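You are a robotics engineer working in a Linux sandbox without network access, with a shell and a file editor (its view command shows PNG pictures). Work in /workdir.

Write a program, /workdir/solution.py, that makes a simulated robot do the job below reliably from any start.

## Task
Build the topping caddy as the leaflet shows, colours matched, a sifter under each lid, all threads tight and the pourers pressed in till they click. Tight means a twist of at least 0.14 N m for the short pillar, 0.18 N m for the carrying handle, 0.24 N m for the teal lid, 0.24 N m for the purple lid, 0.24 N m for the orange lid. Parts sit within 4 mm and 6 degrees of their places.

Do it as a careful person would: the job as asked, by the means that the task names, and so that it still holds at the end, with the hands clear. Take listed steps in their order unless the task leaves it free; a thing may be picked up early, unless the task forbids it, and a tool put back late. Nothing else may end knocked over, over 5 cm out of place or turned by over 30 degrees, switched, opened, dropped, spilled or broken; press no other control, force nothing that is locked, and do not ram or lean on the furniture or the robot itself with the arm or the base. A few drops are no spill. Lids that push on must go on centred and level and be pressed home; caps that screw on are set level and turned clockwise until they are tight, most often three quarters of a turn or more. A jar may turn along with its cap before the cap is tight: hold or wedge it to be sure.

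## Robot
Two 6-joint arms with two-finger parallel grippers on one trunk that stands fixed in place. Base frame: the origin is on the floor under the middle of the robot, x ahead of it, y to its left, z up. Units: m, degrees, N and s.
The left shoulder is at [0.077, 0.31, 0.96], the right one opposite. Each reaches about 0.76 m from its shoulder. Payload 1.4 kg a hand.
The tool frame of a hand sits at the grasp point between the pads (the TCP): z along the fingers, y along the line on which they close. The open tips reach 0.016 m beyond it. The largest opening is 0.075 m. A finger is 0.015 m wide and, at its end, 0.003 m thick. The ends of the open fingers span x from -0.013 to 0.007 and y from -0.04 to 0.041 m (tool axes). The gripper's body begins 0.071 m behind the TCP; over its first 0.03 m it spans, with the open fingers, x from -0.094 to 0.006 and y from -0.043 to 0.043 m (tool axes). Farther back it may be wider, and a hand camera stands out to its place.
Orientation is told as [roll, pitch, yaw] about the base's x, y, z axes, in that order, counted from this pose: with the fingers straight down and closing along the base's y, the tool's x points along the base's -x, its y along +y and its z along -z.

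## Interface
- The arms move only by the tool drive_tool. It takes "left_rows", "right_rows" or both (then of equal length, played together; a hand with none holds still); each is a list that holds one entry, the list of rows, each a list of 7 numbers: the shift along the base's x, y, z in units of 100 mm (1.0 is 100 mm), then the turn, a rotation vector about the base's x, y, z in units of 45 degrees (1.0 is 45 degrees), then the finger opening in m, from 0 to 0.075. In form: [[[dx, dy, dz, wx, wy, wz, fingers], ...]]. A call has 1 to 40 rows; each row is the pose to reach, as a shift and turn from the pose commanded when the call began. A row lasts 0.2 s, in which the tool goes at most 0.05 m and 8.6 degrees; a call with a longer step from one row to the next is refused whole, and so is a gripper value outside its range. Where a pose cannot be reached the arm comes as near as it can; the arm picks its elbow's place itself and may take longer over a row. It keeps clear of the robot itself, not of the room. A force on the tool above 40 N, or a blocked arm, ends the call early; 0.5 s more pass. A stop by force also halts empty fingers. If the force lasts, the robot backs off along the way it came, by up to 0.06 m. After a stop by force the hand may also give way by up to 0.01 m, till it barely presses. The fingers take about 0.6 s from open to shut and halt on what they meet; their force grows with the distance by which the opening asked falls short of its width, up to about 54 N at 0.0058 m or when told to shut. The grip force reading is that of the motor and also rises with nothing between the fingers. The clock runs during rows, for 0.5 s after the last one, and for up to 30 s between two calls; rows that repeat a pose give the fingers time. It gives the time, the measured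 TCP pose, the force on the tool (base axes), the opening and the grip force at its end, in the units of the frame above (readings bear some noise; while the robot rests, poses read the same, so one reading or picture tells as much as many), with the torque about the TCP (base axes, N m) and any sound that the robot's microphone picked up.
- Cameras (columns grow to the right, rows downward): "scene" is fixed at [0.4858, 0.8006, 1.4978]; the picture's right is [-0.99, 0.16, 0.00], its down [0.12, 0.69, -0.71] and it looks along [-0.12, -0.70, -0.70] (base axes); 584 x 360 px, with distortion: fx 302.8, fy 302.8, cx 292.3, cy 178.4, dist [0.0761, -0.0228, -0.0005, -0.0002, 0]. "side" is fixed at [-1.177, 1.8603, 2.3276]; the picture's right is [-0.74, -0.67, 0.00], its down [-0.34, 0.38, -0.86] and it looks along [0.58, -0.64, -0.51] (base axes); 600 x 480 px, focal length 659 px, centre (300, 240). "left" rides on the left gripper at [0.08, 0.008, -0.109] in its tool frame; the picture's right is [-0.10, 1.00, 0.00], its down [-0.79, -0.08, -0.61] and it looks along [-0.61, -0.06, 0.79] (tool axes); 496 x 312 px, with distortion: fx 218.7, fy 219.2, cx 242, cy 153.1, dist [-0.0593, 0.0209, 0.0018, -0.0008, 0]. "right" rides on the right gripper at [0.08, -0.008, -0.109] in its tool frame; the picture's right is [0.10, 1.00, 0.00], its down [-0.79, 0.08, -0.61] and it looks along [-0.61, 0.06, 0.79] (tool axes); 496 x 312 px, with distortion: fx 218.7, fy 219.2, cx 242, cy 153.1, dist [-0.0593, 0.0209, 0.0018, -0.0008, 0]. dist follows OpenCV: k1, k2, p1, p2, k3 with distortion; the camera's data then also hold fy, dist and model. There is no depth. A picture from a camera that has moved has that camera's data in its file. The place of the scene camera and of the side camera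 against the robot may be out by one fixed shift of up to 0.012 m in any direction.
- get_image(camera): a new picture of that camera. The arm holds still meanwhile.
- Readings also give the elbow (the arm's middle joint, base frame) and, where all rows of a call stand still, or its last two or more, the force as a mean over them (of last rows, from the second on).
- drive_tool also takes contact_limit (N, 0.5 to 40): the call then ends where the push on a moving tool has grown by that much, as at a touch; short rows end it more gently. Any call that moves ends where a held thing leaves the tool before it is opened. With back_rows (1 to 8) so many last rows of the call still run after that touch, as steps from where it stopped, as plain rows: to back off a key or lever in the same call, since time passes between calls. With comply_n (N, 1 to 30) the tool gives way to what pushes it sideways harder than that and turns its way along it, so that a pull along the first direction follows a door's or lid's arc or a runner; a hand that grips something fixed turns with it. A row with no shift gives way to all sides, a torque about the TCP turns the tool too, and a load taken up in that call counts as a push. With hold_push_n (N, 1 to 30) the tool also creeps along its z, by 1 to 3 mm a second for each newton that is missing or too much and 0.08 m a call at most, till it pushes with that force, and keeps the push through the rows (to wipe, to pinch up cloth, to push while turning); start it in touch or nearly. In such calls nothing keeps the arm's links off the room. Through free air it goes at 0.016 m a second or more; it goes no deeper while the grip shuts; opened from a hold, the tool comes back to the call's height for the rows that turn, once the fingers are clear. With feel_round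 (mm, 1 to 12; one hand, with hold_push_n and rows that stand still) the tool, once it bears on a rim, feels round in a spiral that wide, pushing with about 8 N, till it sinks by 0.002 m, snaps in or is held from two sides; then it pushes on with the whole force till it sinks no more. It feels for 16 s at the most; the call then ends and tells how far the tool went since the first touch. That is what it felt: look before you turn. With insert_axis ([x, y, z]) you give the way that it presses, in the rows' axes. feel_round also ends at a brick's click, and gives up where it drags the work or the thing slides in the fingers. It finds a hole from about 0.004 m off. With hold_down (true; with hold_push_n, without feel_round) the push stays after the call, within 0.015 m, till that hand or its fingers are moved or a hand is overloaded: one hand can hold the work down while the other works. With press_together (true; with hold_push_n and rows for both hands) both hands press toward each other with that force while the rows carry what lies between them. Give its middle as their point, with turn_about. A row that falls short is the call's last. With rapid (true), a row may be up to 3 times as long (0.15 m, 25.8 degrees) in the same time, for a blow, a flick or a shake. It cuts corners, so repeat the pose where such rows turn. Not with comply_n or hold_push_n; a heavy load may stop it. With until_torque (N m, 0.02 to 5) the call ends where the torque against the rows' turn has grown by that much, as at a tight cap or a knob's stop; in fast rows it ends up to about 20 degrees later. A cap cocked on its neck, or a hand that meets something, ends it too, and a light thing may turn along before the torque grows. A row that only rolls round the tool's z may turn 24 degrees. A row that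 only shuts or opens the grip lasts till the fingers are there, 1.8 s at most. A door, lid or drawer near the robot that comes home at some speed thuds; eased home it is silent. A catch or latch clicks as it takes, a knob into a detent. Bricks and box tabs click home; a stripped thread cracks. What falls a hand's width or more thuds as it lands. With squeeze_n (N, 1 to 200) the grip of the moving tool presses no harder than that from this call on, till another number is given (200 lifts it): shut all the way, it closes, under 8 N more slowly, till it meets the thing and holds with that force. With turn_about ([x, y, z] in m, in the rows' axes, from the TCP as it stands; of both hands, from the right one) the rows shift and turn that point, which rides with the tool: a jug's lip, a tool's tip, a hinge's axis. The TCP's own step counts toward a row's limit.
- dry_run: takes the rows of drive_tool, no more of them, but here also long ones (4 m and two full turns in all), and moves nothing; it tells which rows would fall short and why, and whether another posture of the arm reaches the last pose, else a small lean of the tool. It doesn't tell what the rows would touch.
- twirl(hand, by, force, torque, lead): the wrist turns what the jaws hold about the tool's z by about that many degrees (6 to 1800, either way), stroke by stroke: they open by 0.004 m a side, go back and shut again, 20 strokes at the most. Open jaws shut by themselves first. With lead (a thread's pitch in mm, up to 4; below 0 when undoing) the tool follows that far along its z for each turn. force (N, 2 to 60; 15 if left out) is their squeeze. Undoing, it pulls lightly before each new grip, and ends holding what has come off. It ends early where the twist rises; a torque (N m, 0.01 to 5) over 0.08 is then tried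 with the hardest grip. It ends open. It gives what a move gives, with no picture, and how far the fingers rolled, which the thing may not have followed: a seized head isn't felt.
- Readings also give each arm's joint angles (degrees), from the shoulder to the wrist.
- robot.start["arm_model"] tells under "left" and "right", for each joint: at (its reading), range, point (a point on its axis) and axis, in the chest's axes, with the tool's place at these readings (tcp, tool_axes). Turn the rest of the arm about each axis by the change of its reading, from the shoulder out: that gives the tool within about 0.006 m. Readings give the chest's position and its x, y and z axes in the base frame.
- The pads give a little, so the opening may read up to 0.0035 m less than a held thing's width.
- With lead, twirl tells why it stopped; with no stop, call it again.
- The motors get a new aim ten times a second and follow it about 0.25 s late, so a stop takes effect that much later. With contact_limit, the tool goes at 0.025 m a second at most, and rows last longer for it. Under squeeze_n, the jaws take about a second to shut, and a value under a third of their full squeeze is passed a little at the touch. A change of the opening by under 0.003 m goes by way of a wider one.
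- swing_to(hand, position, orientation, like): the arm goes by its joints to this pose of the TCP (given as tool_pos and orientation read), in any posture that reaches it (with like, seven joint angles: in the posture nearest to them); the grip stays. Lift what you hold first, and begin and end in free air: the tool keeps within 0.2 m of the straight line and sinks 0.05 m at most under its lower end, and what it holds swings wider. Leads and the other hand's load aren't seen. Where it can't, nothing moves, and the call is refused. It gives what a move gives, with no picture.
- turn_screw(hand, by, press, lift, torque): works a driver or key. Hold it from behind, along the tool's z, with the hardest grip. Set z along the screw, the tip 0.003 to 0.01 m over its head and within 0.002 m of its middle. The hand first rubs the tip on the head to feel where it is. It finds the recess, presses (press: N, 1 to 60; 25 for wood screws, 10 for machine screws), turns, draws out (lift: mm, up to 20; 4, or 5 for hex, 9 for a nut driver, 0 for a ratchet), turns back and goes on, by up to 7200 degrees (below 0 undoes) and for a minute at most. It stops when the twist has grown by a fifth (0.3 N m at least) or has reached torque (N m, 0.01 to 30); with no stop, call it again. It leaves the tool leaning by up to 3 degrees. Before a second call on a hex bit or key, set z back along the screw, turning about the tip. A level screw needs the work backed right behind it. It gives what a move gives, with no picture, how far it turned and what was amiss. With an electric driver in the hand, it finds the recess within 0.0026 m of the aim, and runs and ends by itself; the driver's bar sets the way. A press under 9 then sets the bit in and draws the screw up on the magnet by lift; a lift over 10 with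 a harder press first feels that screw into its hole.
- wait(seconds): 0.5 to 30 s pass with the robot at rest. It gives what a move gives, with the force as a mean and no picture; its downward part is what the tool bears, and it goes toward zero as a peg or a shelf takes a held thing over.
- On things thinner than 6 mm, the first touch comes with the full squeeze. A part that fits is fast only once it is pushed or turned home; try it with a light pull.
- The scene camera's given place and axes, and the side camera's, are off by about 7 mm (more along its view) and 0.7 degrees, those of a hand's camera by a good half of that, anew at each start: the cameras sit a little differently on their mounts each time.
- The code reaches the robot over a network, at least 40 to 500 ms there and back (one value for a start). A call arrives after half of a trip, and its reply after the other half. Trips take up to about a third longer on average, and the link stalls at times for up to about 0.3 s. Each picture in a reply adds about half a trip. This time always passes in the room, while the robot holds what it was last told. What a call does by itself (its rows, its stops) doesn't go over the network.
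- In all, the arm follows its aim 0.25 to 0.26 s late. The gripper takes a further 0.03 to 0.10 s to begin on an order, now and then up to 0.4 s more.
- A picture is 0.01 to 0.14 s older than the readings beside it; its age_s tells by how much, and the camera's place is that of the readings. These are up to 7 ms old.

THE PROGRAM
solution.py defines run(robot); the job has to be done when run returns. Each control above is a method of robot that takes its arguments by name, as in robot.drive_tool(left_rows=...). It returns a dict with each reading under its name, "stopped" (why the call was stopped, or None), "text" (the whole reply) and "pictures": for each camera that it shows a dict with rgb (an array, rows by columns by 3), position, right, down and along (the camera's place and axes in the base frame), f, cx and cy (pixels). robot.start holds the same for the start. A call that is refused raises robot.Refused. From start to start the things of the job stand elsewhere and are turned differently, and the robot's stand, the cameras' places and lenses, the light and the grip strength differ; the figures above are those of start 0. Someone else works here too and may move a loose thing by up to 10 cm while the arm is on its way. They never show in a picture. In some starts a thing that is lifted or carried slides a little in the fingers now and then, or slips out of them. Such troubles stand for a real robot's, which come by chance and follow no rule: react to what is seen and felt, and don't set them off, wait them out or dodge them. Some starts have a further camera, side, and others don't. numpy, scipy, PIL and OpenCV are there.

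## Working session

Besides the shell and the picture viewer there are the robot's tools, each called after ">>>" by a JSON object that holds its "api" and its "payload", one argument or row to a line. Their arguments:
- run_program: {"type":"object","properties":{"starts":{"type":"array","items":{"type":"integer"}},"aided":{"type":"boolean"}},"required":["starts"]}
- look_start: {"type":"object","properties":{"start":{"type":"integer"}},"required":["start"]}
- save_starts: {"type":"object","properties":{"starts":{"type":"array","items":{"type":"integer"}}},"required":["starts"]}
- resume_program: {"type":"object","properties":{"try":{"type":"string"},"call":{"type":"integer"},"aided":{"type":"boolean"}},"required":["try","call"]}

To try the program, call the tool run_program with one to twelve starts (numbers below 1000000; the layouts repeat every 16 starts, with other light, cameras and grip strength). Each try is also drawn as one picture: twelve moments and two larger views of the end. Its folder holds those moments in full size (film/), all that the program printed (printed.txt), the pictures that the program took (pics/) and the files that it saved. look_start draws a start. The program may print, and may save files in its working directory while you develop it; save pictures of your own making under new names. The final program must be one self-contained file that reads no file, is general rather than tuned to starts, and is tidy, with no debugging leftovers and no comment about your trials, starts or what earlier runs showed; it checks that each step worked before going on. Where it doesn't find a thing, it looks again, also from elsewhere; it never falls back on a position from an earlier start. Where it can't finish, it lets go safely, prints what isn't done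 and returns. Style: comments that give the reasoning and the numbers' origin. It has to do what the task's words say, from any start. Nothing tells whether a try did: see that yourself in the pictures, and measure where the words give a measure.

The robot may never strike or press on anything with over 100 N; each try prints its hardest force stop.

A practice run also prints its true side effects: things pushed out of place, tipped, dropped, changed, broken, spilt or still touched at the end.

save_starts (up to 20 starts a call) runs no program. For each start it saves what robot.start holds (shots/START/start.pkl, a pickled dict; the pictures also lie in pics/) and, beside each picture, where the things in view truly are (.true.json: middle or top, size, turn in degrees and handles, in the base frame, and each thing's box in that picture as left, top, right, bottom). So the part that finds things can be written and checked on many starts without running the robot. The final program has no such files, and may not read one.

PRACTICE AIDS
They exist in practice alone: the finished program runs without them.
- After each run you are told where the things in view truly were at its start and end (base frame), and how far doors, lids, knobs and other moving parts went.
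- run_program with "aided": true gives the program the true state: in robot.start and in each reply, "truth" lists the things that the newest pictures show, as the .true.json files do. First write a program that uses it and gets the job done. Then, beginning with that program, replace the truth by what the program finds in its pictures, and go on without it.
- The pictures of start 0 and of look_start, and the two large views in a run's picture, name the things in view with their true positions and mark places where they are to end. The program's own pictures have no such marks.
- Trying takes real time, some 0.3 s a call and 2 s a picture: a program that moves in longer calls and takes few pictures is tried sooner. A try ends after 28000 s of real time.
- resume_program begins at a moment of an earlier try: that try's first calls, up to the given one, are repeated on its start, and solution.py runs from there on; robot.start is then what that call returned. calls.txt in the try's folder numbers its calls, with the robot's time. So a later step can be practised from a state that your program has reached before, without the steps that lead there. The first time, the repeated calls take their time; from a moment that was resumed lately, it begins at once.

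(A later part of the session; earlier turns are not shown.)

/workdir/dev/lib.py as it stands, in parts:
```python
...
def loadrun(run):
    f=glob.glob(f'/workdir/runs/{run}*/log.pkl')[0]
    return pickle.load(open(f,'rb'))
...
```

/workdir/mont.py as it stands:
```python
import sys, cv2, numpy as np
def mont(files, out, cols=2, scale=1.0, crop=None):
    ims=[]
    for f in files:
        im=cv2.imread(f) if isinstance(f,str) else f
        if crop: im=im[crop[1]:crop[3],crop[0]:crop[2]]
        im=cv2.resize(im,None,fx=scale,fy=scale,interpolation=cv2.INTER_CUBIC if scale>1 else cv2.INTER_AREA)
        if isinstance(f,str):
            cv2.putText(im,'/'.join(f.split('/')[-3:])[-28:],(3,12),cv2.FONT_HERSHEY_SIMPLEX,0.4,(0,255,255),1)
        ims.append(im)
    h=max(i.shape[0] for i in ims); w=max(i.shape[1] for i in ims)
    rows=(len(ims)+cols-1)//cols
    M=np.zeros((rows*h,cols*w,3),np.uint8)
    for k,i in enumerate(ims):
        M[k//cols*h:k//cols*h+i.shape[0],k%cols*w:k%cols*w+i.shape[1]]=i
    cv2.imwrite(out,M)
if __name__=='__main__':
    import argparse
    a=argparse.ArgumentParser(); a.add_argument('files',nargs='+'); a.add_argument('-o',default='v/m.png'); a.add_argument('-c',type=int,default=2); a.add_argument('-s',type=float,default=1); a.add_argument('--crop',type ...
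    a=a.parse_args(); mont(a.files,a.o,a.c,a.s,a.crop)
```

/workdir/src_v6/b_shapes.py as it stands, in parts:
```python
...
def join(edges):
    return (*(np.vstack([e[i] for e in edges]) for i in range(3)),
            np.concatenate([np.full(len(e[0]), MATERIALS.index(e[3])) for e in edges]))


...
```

View /workdir/runs/037_start60/film.png

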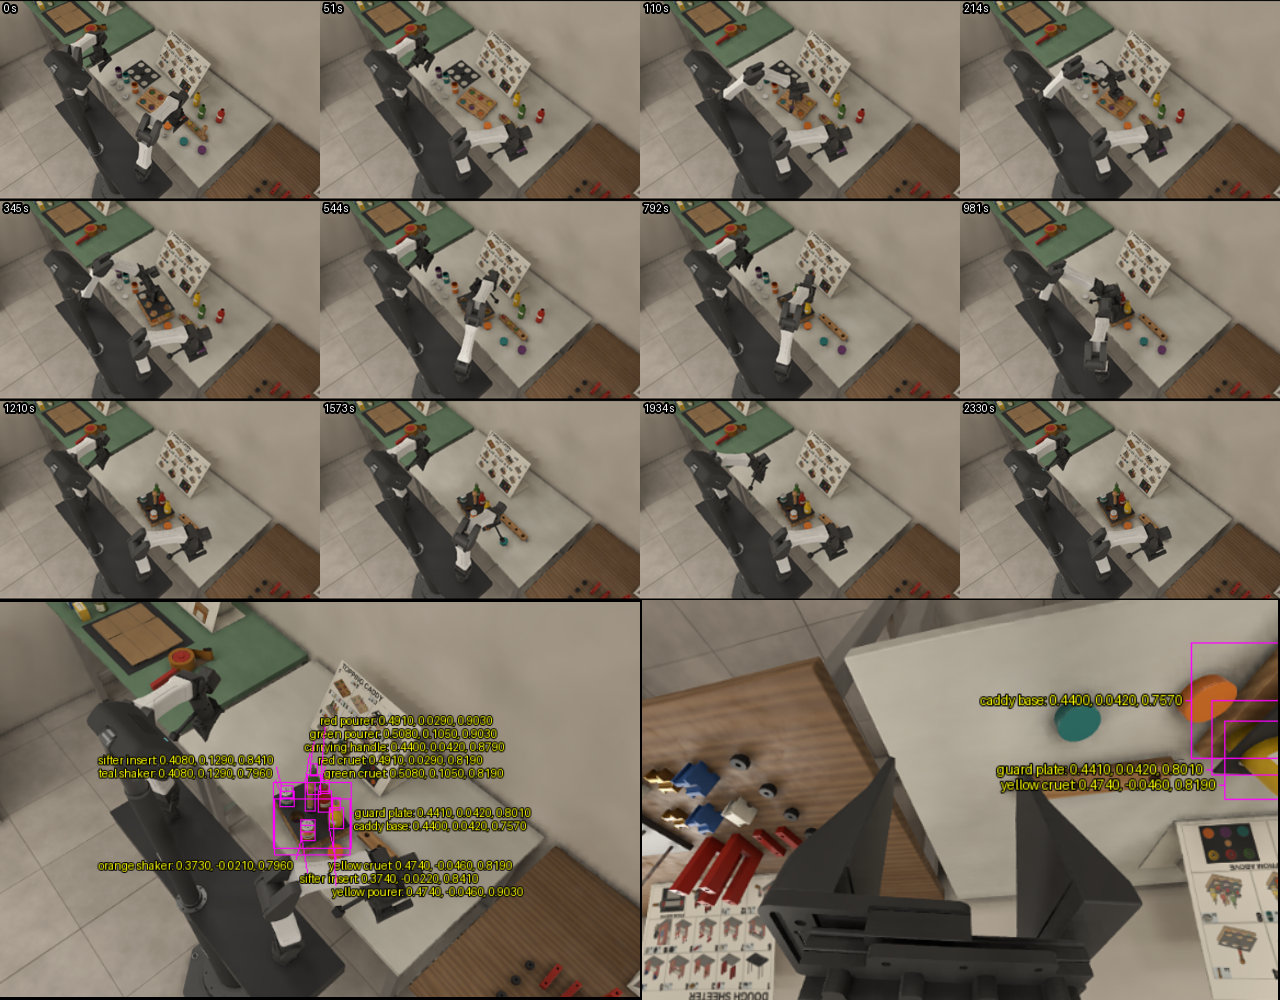

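```bash
cd /workdir/runs; grep -n "" 037_start60/log.txt | awk -F: '1' | sed -n '/DONE purple lid/,/\[734\]/p' | cut -c1-200 | head -50; sed -n '585,602p' 037_start60/calls.txt | cut -c1-220
```

```text
275:[583] DONE purple lid [ 0.  0. -0.] t0.0 ? [390  52 796] 82.0 0 [440  42 757] -103.0 0 wall 1058 cpu 62
276:## checkpoint done17 call 583 t=1141.3
277:[583] score purple shaker 0.98
278:[583] plan purple shaker left h 94 lean 45 head -37 tilt 0
279:[586]    see l base 32/36 s 1.3 [-0.9 -0.2 -0.8  0.1  0.1 -0.1]
280:[586]    see l purple shaker 87/102 s 1.4 [ 1.1 -0.7 -1.7 -0.3  0.3 -0. ]
281:[597]    meeting 1.00 [0.33 0.04 0.93] 90 220
282:[598]    STOPPED stopped in row 9 (left hand): the held thing left the tool; the commanded pose is now the measured one
283:[598]     ['heard: thud, thud, thud, thud']
284:the purple shaker slipped out of the fingers; trying again
285:[598] TROUBLE the purple shaker slipped out of the fingers
286:## checkpoint trouble598 call 598 t=1169.7
287:[601]    see l base 36/46 s 0.7 [-0.8  1.1 -0.9  0.   0.   0. ]
288:[603]    see l base 35/37 s 0.9 [ 0.6  0.4 -0.7  0.1 -0.  -0. ]
289:[603]    see l purple shaker 0/71 s 0.0 [0. 0. 0. 0. 0. 0.]
290:[605]    see l base 40/42 s 0.8 [ 0.6  0.4 -0.9  0.   0.  -0. ]
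291:[605]    see l purple shaker 0/72 s 0.0 [0. 0. 0. 0. 0. 0.]
292:[607]    see l purple shaker 12/80 s 3.7 [-0.9  5.1 -3.7 -5.8 -1.  -0. ]
293:[609]    see l base 34/36 s 0.6 [ 0.2  0.3 -0.4  0.1 -0.   0. ]
294:[609]    see l purple shaker 10/81 s 1.3 [-1.3  1.  -2.  -7.4 -9.8 -0. ]
295:[611]    see l base 51/65 s 0.8 [ 0.2  0.3 -1.2  0.1  0.1 -0. ]
296:[614]    see l base 38/53 s 0.4 [-0.2  0.1  0.2  0.  -0.  -0.1]
297:[616]    see l base 42/49 s 0.7 [ 0.2  0.3  0.5 -0.1 -0.   0.1]
298:[623]    see r base 17/22 s 0.9 [ 1.  -0.2  0.1 -0.  -0.1 -0.1]
299:[625]    see r base 28/29 s 0.4 [ 0.2 -0.2  0.5  0.  -0.  -0.1]
300:[627]    see r base 41/43 s 0.8 [-0.1 -0.7 -0.1  0.   0.1 -0.1]
301:[636]    see l base 57/69 s 0.5 [ 0.2  0.4 -0.5  0.  -0.   0. ]
302:[639]    see l base 80/86 s 1.5 [ 0.   0.   1.5 -0.  -0.2 -0.1]
303:[648]    see r base 41/43 s 0.4 [-0.  -0.1 -0.2  0.   0.1 -0.1]
304:[650]    see r base 25/26 s 0.8 [ 1.   0.5 -0.4  0.   0.  -0.1]
305:[654]    see r base 47/55 s 0.7 [-0.7 -0.3  0.4 -0.   0.1 -0. ]
306:[656]    see r base 29/31 s 0.7 [-0.4  0.2 -0.8 -0.1  0.1  0. ]
307:[661]    see l base 23/45 s 1.8 [ 0.6  1.2 -1.6  0.2  0.   0.1]
308:[664]    see l base 31/36 s 0.5 [-0.   0.4 -0.4  0.   0.   0. ]
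309:[666]    see l base 48/51 s 0.6 [ 0.7 -0.8 -0.8  0.  -0.1  0. ]
310:[673]    see r base 31/36 s 0.7 [ 0.1  0.7 -0.6  0.   0.   0.1]
311:[675]    see r base 28/29 s 0.7 [-0.   0.4 -0.2 -0.1  0.  -0. ]
312:[686]    see l base 65/74 s 0.9 [ 0.8 -0.4 -1.1 -0.1  0.1 -0. ]
313:[689]    see l base 65/73 s 1.8 [ 1.6 -0.6 -1.3 -0.  -0.1 -0.1]
314:[698]    see r base 52/54 s 0.8 [ 0.3 -0.5 -0.5 -0.   0.  -0.1]
315:[706]    see r base 29/32 s 0.7 [-0.3 -0.1 -0.4 -0.1  0.1 -0.1]
316:[711]    see l base 30/34 s 0.6 [ 0.4  0.2 -0.1  0.  -0.   0. ]
317:[714]    see l base 56/60 s 0.8 [ 0.3 -0.9 -0.6  0.1 -0.1 -0.1]
318:[720]    see l base 40/48 s 0.9 [ 0.2 -1.4 -0.4 -0.  -0.1 -0.1]
319:[723]    see r base 81/87 s 0.9 [ 0.1  0.4  0.8  0.  -0.1  0. ]
320:not found: purple shaker; trying again
321:[734] TROUBLE not found: purple shaker
585 1151.8 s drive_tool
586 1151.8 s get_image
587 1153.5 s drive_tool
588 1154.8 s drive_tool
589 1155.8 s drive_tool
590 1157.3 s drive_tool
591 1158.2 s drive_tool
592 1159.6 s drive_tool
593 1161.0 s drive_tool
594 1162.3 s drive_tool
595 1163.7 s drive_tool
596 1165.1 s drive_tool
597 1166.0 s drive_tool
598 1169.7 s drive_tool
599 1173.5 s drive_tool
600 1177.1 s drive_tool
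601 1177.1 s get_image
602 1179.4 s drive_tool
```

```bash
cd /workdir/runs; sed -n '/DONE orange lid/,/DONE orange shaker/p' 037_start53/log.txt | cut -c1-200; echo; sed -n '/DONE orange shaker/,/DONE teal shaker/p' 037_start58/log.txt | cut -c1-200 | head -70
```

```text
[638] DONE orange lid [-0.  0. -0.] t0.0 ? [354 -46 796] -4.0 0 [422  17 757] -102.0 0 wall 1483 cpu 72
## checkpoint done20 call 638 t=1528.9
[638] score orange shaker 1.00
[638] plan orange shaker right h 94 lean 30 head 41 tilt 0
[640]    see r base 15/16 s 1.1 [ 1.4  0.5  0.2  0.  -0.1 -0. ]
[640]    see r orange shaker 78/96 s 2.8 [-0.7 -1.3  0.2  0.6 -0.2 -0. ]
[647]    STOPPED stopped in row 4 (right hand): the held thing left the tool; the commanded pose is now the measured one
the orange shaker slipped out of the fingers; trying again
[647] TROUBLE the orange shaker slipped out of the fingers
## checkpoint trouble647 call 647 t=1548.3
[650]    see r base 18/65 s 0.6 [-1.8  0.1  0.1 -0.   0.  -0.1]
[652]    see r base 9/10 s 0.5 [ 0.   0.3 -0.6  0.   0.  -0. ]
[652]    see r orange shaker 61/71 s 1.3 [-1.6 -0.7  2.7  0.4 -0.5  0. ]
[653] score orange shaker 1.00
[653] plan orange shaker left h 94 lean 30 head -51 tilt 0
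[655]    see l orange shaker 85/97 s 3.2 [ 0.4  2.3 -0.5  0.4  0.5  0.2]
[666]    meeting 1.00 [0.33 0.04 0.93] 90 220
[669]    see r orange shaker 90/103 s 2.0 [ 0.1 -0.8  0.1 -1.3 -0.  -0.4]
[672]    stroke -59 -0.1 [1.3, -1.4, 0.4] STOP ? [332  49 975] -14.0 1
     twist 0.38 -62.1 ? [336  49 975] -16.0 1 
     twist 0.52 -64.7 ? [339  49 975] -17.0 2 
[680]    see r orange shaker 82/99 s 1.1 [-0.1  0.4  0.3 -0.7  0.2 -1. ]
[683]    see l orange shaker 118/135 s 2.0 [-1.   2.3 -0.2  1.3  0.5 -0.2]
    doubt 0.81 at 126
[696]    lowered closed shaker -0.2 [ 0.6  1.5 -0.2] err [0 1 6]t0 F [0.5, -0.8, 0.7]
## checkpoint orange_shaker_in call 696 t=1648.0
[700]    see l orange shaker 83/99 s 2.2 [ 0.   1.3 -0.1  1.   0.3 -0. ]
[700] DONE orange shaker [-1.1 -0.2 -0.1] t0.5 [355 -49 796] -3.0 0 [422  17 757] -102.0 0 [422  17 757] -102.0 0 wall 1624 cpu 79

[456] DONE orange shaker [-0.4 -0.1  0.1] t0.2 [366 -78 796] -48.0 0 [434 -15 757] -103.0 0 [434 -15 757] -103.0 0 wall 823 cpu 50
## checkpoint done11 call 456 t=959.0
[456] score teal shaker 0.83
[456] plan teal shaker left h 68 lean 60 head -30 tilt 0
[459]    see l base 83/105 s 0.5 [ 0.1 -0.9 -0.4  0.   0.  -0. ]
[459]    see l teal shaker 68/76 s 1.8 [-0.8  0.9  0.  -0.  -0.1  0.2]
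the teal shaker has slid in the fingers; trying again
[463] TROUBLE the teal shaker has slid in the fingers
## checkpoint trouble463 call 463 t=974.3
[465]    see l base 78/94 s 0.9 [ 0.9 -0.2 -0.3  0.  -0.2 -0. ]
[465]    see l teal shaker 42/68 s 5.1 [-9.3  9.6 -1.4  9.   9.4 -0.5]
[466]    see l base 70/89 s 0.5 [ 0.  -0.1  0.1 -0.1 -0.   0. ]
[466]    UNSETTLE teal shaker 62/65 s 6.9 [ 1.5  4.2  3.3  8.6  8.8 -0.6]
[466]    see l teal shaker 62/65 s 1.2 [-0.8  0.5 -4.3  2.2  3.8  0.5]
[472]    lowered shaker 0.4 [6.4 0.9 0.4] err [-1 -4 -1]t4 F [-1.1, -0.6, 2.2]
[478]    see r base 29/35 s 1.0 [-0.7  1.  -1.4 -0.   0.  -0.4]
[480]    see l base 46/51 s 1.5 [ 0.8  0.7 -0.4 -0.   0.   0.3]
[480]    see l teal shaker 1/41 s 1.6 [ 3.   0.7 -1.7 -0.   0.  -0. ]
[482]    see l base 52/52 s 1.2 [ 1.3  0.4 -0.9  0.1 -0.1  0.2]
[482]    see l teal shaker 0/35 s 0.0 [0. 0. 0. 0. 0. 0.]
[484]    see l base 43/46 s 1.1 [ 0.4  0.  -0.7  0.1  0.1  0.2]
[484]    see l teal shaker 0/47 s 0.0 [0. 0. 0. 0. 0. 0.]
[486]    see l base 48/53 s 1.0 [ 0.7 -0.1 -0.8  0.1 -0.   0.2]
[486]    see l teal shaker 2/41 s 1.1 [ 1.7  4.3 -3.5 -1.4  0.4 -0. ]
[488]    see l base 44/52 s 0.9 [-0.4 -0.5  0.6 -0.   0.1  0.1]
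[490]    see l teal shaker 65/84 s 0.7 [-1.1 -0.6  1.8  0.1 -0.1 -0.1]
[492] score teal shaker 0.72
[492] plan teal shaker left h 68 lean 45 head -83 tilt 0
[494]    see l base 21/29 s 0.9 [ 0.  -2.2 -0.9 -0.  -0.  -0. ]
[494]    see l teal shaker 88/95 s 1.5 [ 0.2  0.8 -0.1 -0.3  0.3  0.1]
the teal shaker has slid in the fingers; trying again
[498] TROUBLE the teal shaker has slid in the fingers
## checkpoint trouble498 call 498 t=1033.0
[500]    see l base 15/23 s 0.5 [ 0.5 -0.2  0.2 -0.  -0.  -0. ]
[500]    see l teal shaker 84/89 s 2.3 [ 1.1  7.8  1.9  3.4 -0.9 -0. ]
[505]    lowered shaker -0.7 [ 1.  -1.  -0.7] err [ 2 -4 -1]t0 F [0.1, 0.2, 3.3]
[511]    see r base 30/38 s 1.0 [-0.1  0.8 -1.5 -0.1  0.   0. ]
[513]    see l base 43/46 s 0.8 [ 0.5  0.2 -0.2 -0.   0.1  0.2]
[513]    see l teal shaker 2/48 s 2.5 [ 4.4  0.6 -2.  -0.   0.  -0. ]
[515]    see l base 51/52 s 0.6 [ 0.4 -0.1 -0.5  0.1 -0.   0. ]
[515]    see l teal shaker 0/35 s 0.0 [0. 0. 0. 0. 0. 0.]
[517]    see l base 34/36 s 0.8 [ 0.6  0.  -0.   0.   0.   0.1]
[517]    see l teal shaker 0/45 s 0.0 [0. 0. 0. 0. 0. 0.]
[519]    see l base 42/47 s 0.6 [ 0.1 -0.2 -0.5  0.1  0.1  0. ]
[519]    see l teal shaker 5/51 s 1.1 [ 4.4  0.6  3.2 -0.9  3.8 -0. ]
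[521]    see l base 42/52 s 0.7 [-0.5  0.1  0.7 -0.   0.1  0.1]
[523]    see l teal shaker 64/83 s 0.9 [-0.7 -0.7  1.8  0.2 -0.2  0.1]
[525] score teal shaker 0.64
[525] plan teal shaker left h 68 lean 30 head -98 tilt 0
[527]    see l base 41/49 s 0.8 [-0.8 -0.5 -0.7  0.   0.  -0. ]
[527]    see l teal shaker 112/116 s 0.5 [ 0.3  0.1 -0.1  0.1  0.1  0. ]
[533]    see l base 51/54 s 0.4 [ 0.2 -0.3 -0.1 -0.   0.   0. ]
[533]    see l teal shaker 86/113 s 2.4 [-0.1 -1.1 -0.1 -0.9 -0.8  3.3]
    doubt 0.80 at 141
[542]    lowered shaker 0.5 [-0.3  1.5  0.5] err [2 0 0]t1 F [-0.8, 0.5, 1.7]
## checkpoint teal_shaker_in call 542 t=1108.5
[546]    see l base 56/61 s 0.9 [-0.4 -1.  -0.5 -0.   0.   0. ]
[546]    see l teal shaker 65/66 s 1.5 [-1.1  1.6  2.5 -0.6  0.1 -0. ]
[546] DONE teal shaker [-0.5  0.2  0. ] t0.3 [402  74 796] -3.0 0 [434 -15 757] -103.0 0 [434 -15 757] -103.0 0 wall 968 cpu 64
[789] DONE orange shaker [-0.9 -1.1 -0.1] t0.6 [366 -80 796] -40.0 0 [434 -14 757] -103.0 0 [434 -14 757] -103.0 0 wall 1606 cpu 87
## checkpoint done21 call 789 t=1594.0
[791]    see l orange shaker 55/70 s 0.8 [ 0.1 -0.3 -0.2  0.4 -0.1  0. ]
[791] CHECKED sifter 3 [ 0.1 -0.4  0.5] t0.1 [402  74 841] -106.0 0 [402  73 796] -2.0 0 [434 -14 757] -103.0 0 wall 1610 cpu 87
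[791] score teal lid 0.86
[791] plan teal lid right h 14 lean 22 head -102 tilt 0
[794]    see r teal lid 89/89 s 1.3 [-0.1  1.5  0.6  1.1 -0.  -0.1]
[800]    see r teal lid 70/70 s 0.5 [ 0.1  0.5  0.2 -0.3 -0.1  0.1]
    doubt 0.83 at 77
[804]    lowered lid -0.2 [-0.4  0.2  3.3] err ? F [0.4, -0.2, 2.3]
## checkpoint teal_lid_in call 804 t=1628.9
```

```bash
cd /workdir/dev; cat > pc.py <<'E'
import lib,sys
from lib import *
st,log=loadrun(sys.argv[1]); s=sys.argv[4]
for i in range(int(sys.argv[2]),int(sys.argv[3])+1):
    n,k,r=log[i-1]
    if s+'_tool_pos' in r:
        rows=k.get(s+'_rows'); 
        print(i,n,len(rows[0]) if rows else '',r['time_s'],r[s+'_tool_pos'],r[s+'_orientation'],r[s+'_grip_width'],r[s+'_gripper_force'],r[s+'_wrist_force'],(r['stopped'] or '')[:50],[l for l in r['text'].split('\n') if l.startswith('heard')],
          [(t['centre'],t['tilt']) for t in r.get('truth') or [] if len(sys.argv)>5 and t['name']==sys.argv[5]])
E
python3 pc.py 037_start60 587 600 left "purple shaker"; python3 pc.py 037_start53 641 649 right "orange shaker"; python3 pc.py 037_start60 126 136 left "guard plate";  python3 pc.py 037_start61 38 47 left "short pillar"
```

```text
587 drive_tool 3 1153.5 [0.3782, 0.0555, 0.8761] [0.1, -46.2, -36.8] 0.0653 0.1 [-0.6, -0.3, 0.3]  [] [([0.39, 0.052, 0.796], 0)]
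588 drive_tool 4 1154.8 [0.3857, 0.0514, 0.8529] [0.1, -46.0, -36.7] 0.0653 0.0 [-1.1, 0.0, 1.1]  [] [([0.39, 0.052, 0.796], 0)]
589 drive_tool 2 1155.8 [0.3849, 0.0483, 0.8539] [0.0, -46.3, -37.3] 0.0653 0.0 [1.2, -0.3, 0.5]  [] [([0.39, 0.052, 0.796], 0)]
590 drive_tool 1 1157.3 [0.3851, 0.0481, 0.8543] [0.1, -46.4, -37.3] 0.0512 55.3 [0.5, -0.8, -0.7]  [] [([0.39, 0.052, 0.796], 1)]
591 drive_tool 2 1158.2 [0.3869, 0.0501, 0.8542] [-0.1, -46.7, -36.8] 0.0512 54.8 [2.0, -0.9, -0.3]  [] [([0.39, 0.052, 0.796], 1)]
592 drive_tool 4 1159.6 [0.3861, 0.0503, 0.8649] [-0.1, -46.3, -36.8] 0.0512 54.6 [-0.5, 0.6, -1.7]  [] [([0.389, 0.053, 0.807], 1)]
593 drive_tool 4 1161.0 [0.3862, 0.0512, 0.8751] [-0.1, -46.4, -36.7] 0.0512 55.0 [0.5, -0.3, -3.0]  [] [([0.389, 0.053, 0.817], 1)]
594 drive_tool 4 1162.3 [0.3869, 0.051, 0.8854] [-0.1, -46.3, -36.7] 0.0512 54.5 [0.0, -0.3, -1.6]  [] [([0.39, 0.052, 0.827], 1)]
595 drive_tool 4 1163.7 [0.3873, 0.0508, 0.896] [-0.1, -46.3, -36.7] 0.0512 55.1 [-0.8, -0.4, -2.6]  [] [([0.39, 0.052, 0.837], 1)]
596 drive_tool 4 1165.1 [0.3875, 0.051, 0.9069] [-0.1, -46.3, -36.7] 0.0512 54.8 [-0.7, -0.2, -2.3]  [] [([0.39, 0.052, 0.849], 1)]
597 drive_tool 2 1166.0 [0.3875, 0.0509, 0.9109] [-0.1, -46.3, -36.8] 0.0512 54.5 [0.5, -0.9, -1.7]  [] [([0.39, 0.052, 0.852], 1)]
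598 drive_tool 9 1169.7 [0.3318, 0.0405, 1.0392] [0.5, -48.1, -50.0] 0.0 28.5 [-0.1, 0.0, 0.1] stopped in row 9 (left hand): the held thing left  ['heard: thud, thud, thud, thud'] [([0.229, -0.292, 0.026], 88)]
599 drive_tool 16 1173.5 [0.2859, 0.405, 0.9707] [1.0, -10.7, 17.1] 0.0 28.1 [0.2, -0.8, -0.1]  [] [([-0.197, -0.337, 0.025], 88)]
600 drive_tool 15 1177.1 [0.381, 0.0695, 0.9504] [0.1, -10.9, -34.3] 0.0 28.4 [0.2, 0.1, -0.6]  [] [([-0.197, -0.337, 0.025], 88)]
641 drive_tool 3 1537.4 [0.3428, -0.0483, 0.8769] [1.5, -31.6, 40.9] 0.066 0.1 [0.0, -0.4, 0.3]  [] [([0.354, -0.046, 0.796], 0)]
642 drive_tool 5 1539.3 [0.3492, -0.0443, 0.8551] [1.4, -31.3, 40.5] 0.066 0.1 [-1.0, -0.1, -0.2]  [] [([0.354, -0.046, 0.796], 0)]
643 drive_tool 1 1541.2 [0.3492, -0.0441, 0.8545] [1.4, -31.4, 40.5] 0.0508 50.8 [0.9, 0.1, 1.3]  [] [([0.354, -0.046, 0.796], 0)]
644 drive_tool 2 1542.5 [0.3495, -0.0451, 0.8551] [1.3, -31.8, 40.8] 0.0508 50.9 [1.6, 1.7, -1.8]  [] [([0.354, -0.047, 0.796], 0)]
645 drive_tool 4 1544.2 [0.349, -0.046, 0.8656] [1.3, -31.6, 40.9] 0.0508 50.8 [0.2, 1.0, -1.9]  [] [([0.353, -0.048, 0.807], 0)]
646 drive_tool 4 1546.0 [0.3494, -0.0464, 0.8763] [1.3, -31.6, 40.9] 0.0508 51.0 [0.7, 1.5, -2.1]  [] [([0.354, -0.048, 0.817], 0)]
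647 drive_tool 4 1548.3 [0.3524, -0.0433, 0.8931] [1.6, -32.7, 40.7] 0.0 28.2 [-0.5, 0.4, -0.1] stopped in row 4 (right hand): the held thing left [] [([0.354, -0.047, 0.796], 0)]
648 drive_tool 15 1552.3 [0.2969, -0.4006, 0.974] [-0.1, -12.4, -16.4] 0.0 28.1 [0.9, -0.2, 0.0]  [] [([0.354, -0.047, 0.796], 0)]
649 drive_tool 16 1556.5 [0.3618, -0.0197, 0.952] [1.3, -11.0, 41.0] 0.0 28.0 [1.1, 0.7, 0.6]  [] [([0.354, -0.047, 0.796], 0)]
127 drive_tool 18 298.6 [0.5735, 0.375, 0.8097] [1.9, -29.0, -77.2] 0.0441 0.1 [-2.0, -1.1, -0.9]  [] [([0.575, 0.355, 0.751], 0)]
129 drive_tool 3 300.1 [0.5726, 0.3658, 0.7887] [1.1, -28.9, -77.4] 0.0441 0.1 [-0.6, 1.0, 1.5]  [] [([0.575, 0.355, 0.751], 0)]
130 drive_tool 5 301.7 [0.5765, 0.3583, 0.7663] [1.3, -29.0, -77.4] 0.0441 0.1 [-0.1, 0.7, 1.0]  [] [([0.575, 0.355, 0.751], 0)]
131 drive_tool 2 302.7 [0.5745, 0.3581, 0.7628] [1.3, -29.0, -77.7] 0.0441 0.1 [2.0, 0.2, 0.3]  [] [([0.575, 0.355, 0.751], 0)]
132 drive_tool 1 304.1 [0.5741, 0.3581, 0.7633] [1.3, -28.8, -77.5] 0.0268 55.1 [-2.8, -0.5, -0.4]  [] [([0.575, 0.355, 0.751], 0)]
133 drive_tool 5 305.7 [0.577, 0.3575, 0.7977] [2.5, -28.8, -78.2] 0.0 42.2 [-2.3, -0.5, 0.0]  [] [([0.572, 0.354, 0.751], 0)]
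134 drive_tool 18 306.5 [0.5766, 0.3592, 0.7969] [2.4, -28.7, -77.9] 0.0 42.1 [2.3, 0.8, -0.3] stopped in row 1 (left hand): the held thing left  [] [([0.572, 0.354, 0.751], 0)]
135 drive_tool 2 307.4 [0.5744, 0.3571, 0.7935] [2.0, -28.9, -78.0] 0.0 42.6 [2.1, 0.6, -0.4]  [] [([0.572, 0.354, 0.751], 0)]
136 drive_tool 7 309.4 [0.5693, 0.3682, 0.8345] [2.0, -28.8, -78.2] 0.0 42.4 [-0.2, -1.4, -0.8]  [] [([0.572, 0.354, 0.751], 0)]
38 drive_tool 3 67.9 [0.3577, -0.1232, 0.7919] [-1.4, -30.2, -52.8] 0.0381 0.0 [-0.8, 1.6, 0.7]  [] [([0.363, -0.129, 0.768], 0)]
39 drive_tool 5 69.4 [0.3639, -0.1288, 0.7702] [-0.7, -30.6, -53.0] 0.0381 0.0 [-0.9, 0.8, 1.1]  [] [([0.363, -0.129, 0.768], 0)]
40 drive_tool 2 70.4 [0.3624, -0.1309, 0.7697] [-1.4, -30.7, -53.1] 0.0381 0.0 [-0.3, 0.6, -0.2]  [] [([0.363, -0.129, 0.768], 0)]
41 drive_tool 2 71.4 [0.3619, -0.128, 0.7678] [-1.3, -30.4, -53.1] 0.0381 0.0 [2.7, -3.6, -1.2]  [] [([0.363, -0.129, 0.768], 0)]
42 drive_tool 2 72.3 [0.3607, -0.1311, 0.7688] [-1.3, -30.2, -53.2] 0.0381 0.0 [-1.0, 1.4, 1.3]  [] [([0.363, -0.129, 0.768], 0)]
43 drive_tool 1 73.3 [0.3605, -0.1318, 0.7688] [-1.4, -30.4, -53.2] 0.0218 59.7 [0.7, 0.9, 0.2]  [] [([0.364, -0.129, 0.769], 0)]
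44 drive_tool 5 74.8 [0.3596, -0.1286, 0.7931] [-1.3, -29.5, -53.2] 0.0218 60.2 [0.1, -0.1, -1.6]  [] [([0.362, -0.127, 0.792], 1)]
45 drive_tool 13 78.1 [0.5236, 0.0711, 0.8173] [-1.4, -30.6, -16.9] 0.0 45.7 [-2.7, 1.0, 0.1]  [] [([0.511, 0.049, 0.794], 7)]
46 drive_tool 2 78.8 [0.5234, 0.0702, 0.8177] [-1.4, -30.7, -17.0] 0.0 45.7 [0.8, 0.0, -0.5] stopped in row 1 (left hand): the held thing left  [] [([0.509, 0.046, 0.792], 0)]
47 drive_tool 7 80.8 [0.5128, 0.0739, 0.862] [-1.5, -30.9, -17.0] 0.0 45.6 [0.9, -0.3, -0.3]  [] [([0.509, 0.046, 0.792], 0)]
```

```bash
cd /workdir/dev; cat > sm.py <<'E'
# summary of a batch: last twist of each thread, blocked insertions
import glob,sys,re
for d in sorted(glob.glob(f'/workdir/runs/{sys.argv[1]}*')):
    tw=[];out=[];bl=[];nb=0;st=0
    for l in open(d+'/log.txt'):
        if l.startswith('     twist'): tw.append(l.split()[1])
        if 'stroke' in l: st+=1
        if 'BLOCKED' in l: nb+=1; kind=l.split('BLOCKED')[1].split('[')[0].split()
        if 'lowered' in l and nb: bl.append('%s:%d'%(kind[0],nb)); nb=0
        if 'DONE' in l:
            if tw: out.append('%s s%d %s'%(l.split()[2][:6],st,'/'.join(tw[-3:])))
            tw=[]; st=0
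    print(d[-11:],'|'.join(out),' BL',' '.join(bl))
E
python3 sm.py 037; sed -n '/DONE pillar/,/DONE handle/p' ../runs/037_start64/log.txt | cut -c1-170
```

```text
037_start53 pillar s13 0.25/0.4|handle s12 0.33/0.35/0.53|purple s1 0.34/0.4/0.49|orange s1 0.38/0.52|teal s1 0.27/0.24/0.54  BL shaker:1 closed:2
037_start54 pillar s12 0.21/0.39|handle s12 0.29/0.3/0.44|purple s1 0.42/0.23/0.51|orange s1 0.5|teal s1 0.32/0.53  BL cruet:1 cruet:1 shaker:1 lid:1 closed:18
037_start55 pillar s12 0.23/0.36/0.38|handle s12 0.36/0.38/0.45|purple s1 0.31/0.53|orange s1 0.3/0.58|teal s1 0.37/0.51  BL pillar:1 plate:1 cruet:2 cruet:2 shaker:1 shaker:1 closed:2
037_start56 pillar s12 0.17/0.56|handle s12 0.33/0.35/0.42|purple s1 0.37/0.49|orange s1 0.37/0.55|teal s1 0.33/0.54  BL cruet:1 shaker:2 closed:2 lid:1
037_start57 pillar s13 0.26/0.25/0.52|handle s12 0.32/0.36/0.45|purple s1 0.23/0.23/0.48|orange s1 0.29/0.44/0.57|teal s1 0.27/0.27/0.49  BL cruet:2 lid:1 closed:7
037_start58 pillar s13 -0.19/0.09/0.78|handle s12 0.2/0.29/0.42|purple s1 0.26/0.43/0.58|orange s1 0.36/0.45/0.65|teal s1 0.37/0.5  BL cruet:1 closed:2 lid:1
037_start59 pillar s12 0.21/0.19/0.78|handle s12 0.36/0.38/0.47|purple s1 0.32/0.6|orange s1 0.38/0.4/0.48|teal s1 0.33/0.52  BL handle:2 cruet:1 cruet:8 shaker:1 lid:1
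037_start60 pillar s12 0.24/0.19/0.65|handle s12 0.34/0.39/0.43  BL shaker:1
037_start61 pillar s12 0.19/0.22/0.81|handle s12 0.29/0.31/0.42|purple s1 0.27/0.51|orange s1 0.5|teal s1 0.31/0.47/0.52  BL cruet:1 shaker:1 lid:1 lid:1
037_start62 pillar s12 0.25/0.33/0.5|handle s12 0.35/0.38/0.5|purple s1 0.31/0.53|orange s1 0.27/0.39/0.53|teal s1 0.43/0.65  BL pillar:1 cruet:1 cruet:1 lid:1 closed:2
037_start63 pillar s13 0.14/0.24/0.48|handle s12 0.32/0.39/0.43|purple s1 0.31/0.47/0.56|orange s1 0.21/0.42/0.55|teal s1 0.49  BL pillar:1 cruet:1 cruet:2 shaker:1 shaker:1 closed:1
037_start64 pillar s12 0.21/0.41|handle s12 0.39/0.41/0.49|purple s1 0.31/0.51|orange s1 0.39/0.51|teal s1 0.36/0.46/0.58  BL cruet:1 cruet:1
[110] DONE pillar [-0.1  0.2 -0.2] t0.1 [472  59 793] -91.0 0 [472  59 757] -89.0 0 [472  59 757] -89.0 0 wall 210 cpu 13
## checkpoint done1 call 110 t=270.4
[110] plan base left h 43 lean 30 head -32 tilt 0
[112]    see l base 479/482 s 0.9 [-0.5  0.1  0.4  0.   0.1  0. ]
[120]    see l pillar 54/63 s 1.2 [-0.7  0.4 -0.3  1.   0.6 -0.1]
[120]    see l base 444/463 s 1.3 [-0.  -0.3  0.2 -0.6 -0.1 -0.1]
[125]    lowered base 1.2 [ 1.6 -1.1  1.2] err [-7 5 1]t0 F [-0.8, 0.4, -1.4]
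[129]    see l base 468/475 s 1.1 [-0.1  0.8  0.7 -0.   0.1 -0. ]
[129] score plate 0.88
[129] plan plate left h 17 lean 30 head -63 tilt 0
[131]    see l plate 348/352 s 1.4 [-0.2  0.8 -0.1 -0.1  0.1  0. ]
[137]    see l base 82/88 s 1.4 [ 0.1 -0.4  1.1 -0.   0.  -0.1]
[137]    see l plate 367/389 s 1.1 [-0.2  0.5  0.7 -0.2  0.2  0.2]
    doubt 0.52 at 102
[146]    lowered plate 0.1 [0.2 0.2 0.1] err [-1 0 0]t2 F [0.0, 0.9, 0.6]
## checkpoint plate_in call 146 t=321.3
[150]    see l base 107/118 s 1.6 [-0.8  0.9  0.6 -0.  -0.2 -0. ]
[150]    see l plate 335/337 s 2.4 [ 0.8  0.1 -0.1 -0.1  0.   4.1]
the plate does not sit right; trying again
[150] TROUBLE the plate does not sit right
## checkpoint trouble150 call 150 t=324.8
[153]    see r base 175/189 s 0.6 [-0.4 -1.4 -0.6 -0.1  0.   0.1]
[153]    see r plate 340/349 s 1.0 [ 0.1 -0.  -0.2  0.   0.  -0.2]
[154] score plate 0.88
[154] plan plate right h 17 lean 38 head 47 tilt 0
[156]    see r base 72/78 s 0.7 [-0.1  0.5  0.1 -0.   0.   0. ]
[156]    see r plate 381/395 s 0.7 [ 0.1  0.1 -0.1 -0.   0.  -0.1]
[168]    see r base 51/51 s 2.3 [ 0.1  2.   0.   0.1 -0.1  0. ]
[168]    see r plate 363/373 s 0.9 [-0.2  0.   0.4  0.2  0.2 -0.1]
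    doubt 0.45 at 51
[176]    lowered plate 0.1 [-0.6  0.6  0.1] err [ 0 -1 0]t0 F [-0.2, -0.4, -0.5]
## checkpoint plate_in call 176 t=367.2
[180]    see r base 73/78 s 1.1 [-0.8 -1.1 -0.1 -0.1  0.1  0.1]
[180]    see r plate 355/365 s 0.9 [ 0.5  0.4 -0.  -0.   0.  -0.1]
[180] DONE plate [-0.3  0.2  0.1] t0.0 [430  -5 801] -104.0 0 [429  -6 757] -104.0 0 [429  -6 757] -104.0 0 wall 280 cpu 18
## checkpoint done2 call 180 t=370.8
[180] score handle 0.99
[180] plan handle right h 117 lean 38 head -24 tilt 1
[182]    see r handle 105/109 s 3.1 [ 0.  -1.5 -1.3 -0.4 -0.2 -0.8]
[188]    see r handle 106/117 s 1.1 [-0.9 -2.   0.1 -0.9  0.4 -0.3]
    doubt 1.50 at 65
[190]    see l handle 96/101 s 0.4 [ 0.2 -0.   0.   0.2 -0.1  0. ]
    doubt 0.51 at 132
[195]    lowered handle -0.7 [-0.4 -0.1  3.3] err [ 1 1 -1]t0 F [-0.7, -0.7, 1.2]
## checkpoint handle_in call 195 t=398.8
[196]    stroke -28 0.05 [-0.7, -0.8, 0.0]  [429  -6 883] -94.0 0 [430  -5 801] -104.0 0
[201]    stroke -27 0.06 [3.8, 5.1, 2.2]  [429  -6 882] 132.0 0 [430  -6 801] -104.0 0
[206]    stroke -27 0.01 [-3.1, -6.4, 1.0]  [429  -6 882] -2.0 0 [430  -6 801] -104.0 0
[211]    stroke -27 -0.01 [-1.6, -2.2, 1.1]  [429  -6 882] -136.0 0 [430  -6 801] -104.0 0
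[216]    stroke -28 0.07 [0.1, 0.4, 1.1]  [429  -6 881] 90.0 0 [430  -6 801] -104.0 0
[221]    stroke -27 0.03 [-1.5, -0.4, 1.2]  [429  -6 881] -43.0 0 [430  -6 801] -104.0 0
[226]    stroke -27 0.04 [-0.7, -0.9, -0.4]  [429  -6 881] -177.0 0 [430  -6 801] -104.0 0
[231]    stroke -28 -0.03 [-0.7, -1.3, 1.3]  [429  -6 880] 49.0 0 [430  -6 801] -104.0 0
[236]    stroke -27 0.01 [-1.3, -1.1, 0.8]  [429  -6 880] -84.0 0 [430  -6 801] -104.0 0
[241]    stroke -27 0.03 [-0.6, -0.5, 1.6]  [429  -6 879] 143.0 0 [430  -6 801] -104.0 0
[246]    stroke -27 0.02 [-1.8, -1.6, 1.1]  [429  -6 879] 10.0 0 [430  -6 801] -104.0 0
[251]    stroke 78 -0.06 [-1.3, 0.2, 0.1] STOP [429  -6 879] -20.0 0 [430  -5 801] -104.0 0
     twist 0.14 72.5 [429  -6 879] -25.0 0 [430  -5 801] -104.0 0 [429  -6 757] -104.0 0
     twist 0.26 66.6 [429  -6 879] -31.0 0 [430  -5 801] -104.0 0 [429  -6 757] -104.0 0
     twist 0.39 60.9 [429  -6 879] -36.0 0 [430  -5 801] -104.0 0 [429  -6 757] -104.0 0
     twist 0.41 56.9 [429  -6 879] -40.0 0 [430  -5 801] -104.0 0 [429  -6 757] -104.0 0
     twist 0.49 53.5 [429  -6 879] -43.0 0 [430  -5 801] -104.0 0 [429  -6 757] -104.0 0
[260]    see r handle 91/99 s 0.8 [ 0.3  1.5 -1.2 -0.1  0.   0. ]
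[260] DONE handle [ 0.  0. -0.] t0.1 [429  -6 879] -43.0 0 [430  -5 801] -104.0 0 [429  -6 757] -104.0 0 wall 436 cpu 20
```

```bash
cd /workdir/runs; grep -B6 -A2 "BLOCKED closed" 037_start54/log.txt | cut -c1-150; echo; grep -B5 -A1 "BLOCKED closed" 037_start57/log.txt | cut -c1-150; echo; grep -B4 -A1 "BLOCKED cruet" 037_start59/log.txt | cut -c1-150
```

```text
[576]    see r purple shaker 73/105 s 0.7 [ 0.1 -1.4  0.2 -0.5 -0.3  0.5]
[579]    see l purple shaker 77/118 s 1.8 [-3.3  1.5  1.7  0.7  1.4 -0.1]
    doubt 1.84 at 159
[581]    see r base 20/29 s 0.9 [-0.4 -0.2 -0.7 -0.1 -0.   0.1]
[581]    see r purple shaker 40/59 s 2.8 [-4.1 -8.   5.3 -0.6 -0.7  0.3]
    doubt 0.56 at -152
[589]    BLOCKED closed shaker 21.9 [ 1.   0.6 21.9] err [ 0 -1 20]t1 F [-2.0, 0.5, 5.3]
[592]    BLOCKED closed shaker 14.1 [-0.   1.2 14.1] err [-1 -1 20]t1 F [-0.6, 1.0, 2.6]
[594]    BLOCKED closed shaker 14.0 [ 0.9  1.3 14. ] err [-1 -1 20]t0 F [-1.3, 0.6, 2.0]
[596]    BLOCKED closed shaker 14.1 [-0.5  0.2 14.1] err [-1 -2 20]t1 F [-1.6, 2.4, 1.7]
[599]    BLOCKED closed shaker 14.2 [-0.7 -0.2 14.2] err [ 1 -2 20]t1 F [-1.8, 2.0, 3.7]
[602]    BLOCKED closed shaker 14.1 [ 0.5  0.2 14.1] err [ 1 -1 20]t1 F [-3.6, 1.3, 2.5]
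[605]    BLOCKED closed shaker 13.9 [ 2.7  2.5 13.9] err [ 1 -1 20]t0 F [-2.1, 2.0, 4.2]
[608]    BLOCKED closed shaker 14.2 [ 2.8  4.7 14.2] err [-1 -1 20]t0 F [0.0, 0.6, 1.5]
[611]    BLOCKED closed shaker 14.1 [ 0.3  3.  14.1] err [ 0 -2 20]t0 F [-0.3, 0.3, 2.4]
[614]    BLOCKED closed shaker 14.2 [-3.7  1.3 14.2] err [ 0 -2 20]t1 F [0.5, 1.6, 2.3]
[616]    BLOCKED closed shaker 14.6 [-2.9 -0.5 14.6] err [ 2 -2 20]t2 F [-1.5, 1.8, 5.8]
[618]    BLOCKED closed shaker 14.7 [-0.7 -1.4 14.7] err [ 2 -1 20]t2 F [-3.0, 1.0, 4.8]
[620]    BLOCKED closed shaker 14.7 [ 2.6  0.1 14.7] err [ 2 -1 20]t2 F [-1.9, 0.5, 3.7]
[623]    BLOCKED closed shaker 14.7 [ 5.2  3.2 14.7] err [ 2 -1 20]t2 F [-0.8, -0.2, 3.1]
[626]    BLOCKED closed shaker 14.7 [ 4.9  4.7 14.7] err [ 2 -1 20]t2 F [-1.0, 0.2, 0.3]
[628]    BLOCKED closed shaker 20.7 [ 3.3  7.7 20.7] err [ 2 -1 20]t1 F [0.2, 0.5, 0.2]
[630]    BLOCKED closed shaker 21.3 [ 1.2  8.  21.3] err [ 1 -2 20]t1 F [0.0, 0.9, -0.1]
[634]    BLOCKED closed shaker 14.5 [-1.6  6.3 14.5] err [ 1 -2 21]t1 F [-1.5, 0.9, 3.0]
[640]    see l purple shaker 79/135 s 3.4 [-7.4  3.3  7.3 -0.6 -0.6  0. ]
    doubt 2.49 at 159

     twist 0.23 -59.9 ? [ 333   43 1003] -15.0 0 
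     twist 0.48 -63.5 ? [ 335   43 1003] -16.0 0 
[589]    see r purple shaker 97/100 s 1.8 [ 0.1  0.5 -0.5 -1.   0.3 -0.6]
[592]    see l purple shaker 116/122 s 1.1 [-2.2  1.   1.7  0.3  0.2 -0.7]
    doubt 0.97 at 157
[596]    BLOCKED closed shaker 40.9 [ 3.8  4.8 40.9] err [-2 1 5]t3 F [-0.3, -1.1, 1.5]
[598]    BLOCKED closed shaker 40.6 [ 2.7  5.6 40.6] err [-3 1 4]t3 F [-0.4, -1.3, 3.8]
[600]    BLOCKED closed shaker 41.2 [ 1.   4.  41.2] err [-2 1 4]t3 F [-0.7, 1.1, 0.9]
[602]    BLOCKED closed shaker 41.4 [ 2.   3.1 41.4] err [-2 0 4]t3 F [-0.2, -0.2, 0.0]
[605]    BLOCKED closed shaker 41.2 [ 2.4  5.1 41.2] err [-3 1 4]t3 F [-0.3, 0.1, 0.4]
[608]    BLOCKED closed shaker 41.3 [ 2.7  4.  41.3] err [-2 0 4]t3 F [-0.7, -0.4, 1.1]
[616]    BLOCKED closed shaker 6.0 [-0.2  0.8  6. ] err [-1 2 4]t2 F [-2.4, 0.6, 3.9]
[618]    lowered closed shaker -0.9 [ 0.3 -1.1 -0.9] err [-1 -1 4]t2 F [-3.9, 2.2, 2.1]

    doubt 1.28 at 160
[280]    see l base 154/180 s 0.6 [-0.3  0.6 -0.3  0.1  0.  -0.1]
[280]    see l green cruet 60/73 s 1.9 [ 1.8  1.4 -0.3  0.4 -0.3 -1.5]
    doubt 0.76 at 86
[290]    BLOCKED cruet 9.9 [-0.6  1.   9.9] err [-1 2 -1]t1 F [-0.3, -0.4, 1.8]
[292]    lowered cruet 0.9 [-0.4 -0.8  0.9] err [-2 1 -1]t0 F [2.0, 1.2, -0.5]
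--
[296] plan yellow cruet right h 82 lean 52 head 23 tilt 0
[298]    see r yellow cruet 95/96 s 2.3 [-2.9 -1.4 -0.1 -0.4  0.3  1.7]
[304]    see r yellow cruet 81/87 s 1.1 [-1.4 -0.7  1.  -0.1  0.2 -1.5]
    doubt 0.93 at -147
[310]    BLOCKED cruet 40.9 [-2.2  1.  40.9] err [-2 0 -2]t2 F [-3.6, -1.2, 0.6]
[316]    BLOCKED cruet 10.7 [-0.7  1.  10.7] err [-2 0 -2]t2 F [-3.3, -2.1, 6.4]
[318]    BLOCKED cruet 10.5 [-1.   0.2 10.5] err [-3 0 -2]t2 F [-4.1, -1.7, 5.8]
[321]    BLOCKED cruet 10.3 [-1.8  0.1 10.3] err [-2 -1 -1]t2 F [-0.4, -0.8, 3.1]
[323]    BLOCKED cruet 10.9 [-0.2 -1.1 10.9] err [-1 -1 -2]t1 F [-5.1, -1.0, 3.3]
[325]    BLOCKED cruet 11.3 [-0.5  0.4 11.3] err [-1 -1 -2]t1 F [-4.1, -2.3, 4.5]
[327]    BLOCKED cruet 11.8 [-0.7  1.5 11.8] err [-2 1 -2]t1 F [-3.0, -1.8, 2.6]
[330]    BLOCKED cruet 7.8 [-1.6  1.9  7.8] err [-2 0 -2]t1 F [-4.2, -2.1, 3.1]
[335]    lowered cruet -0.1 [-3.1  2.  -0.1] err [-2 0 -2]t1 F [-0.5, 0.1, -0.8]
```

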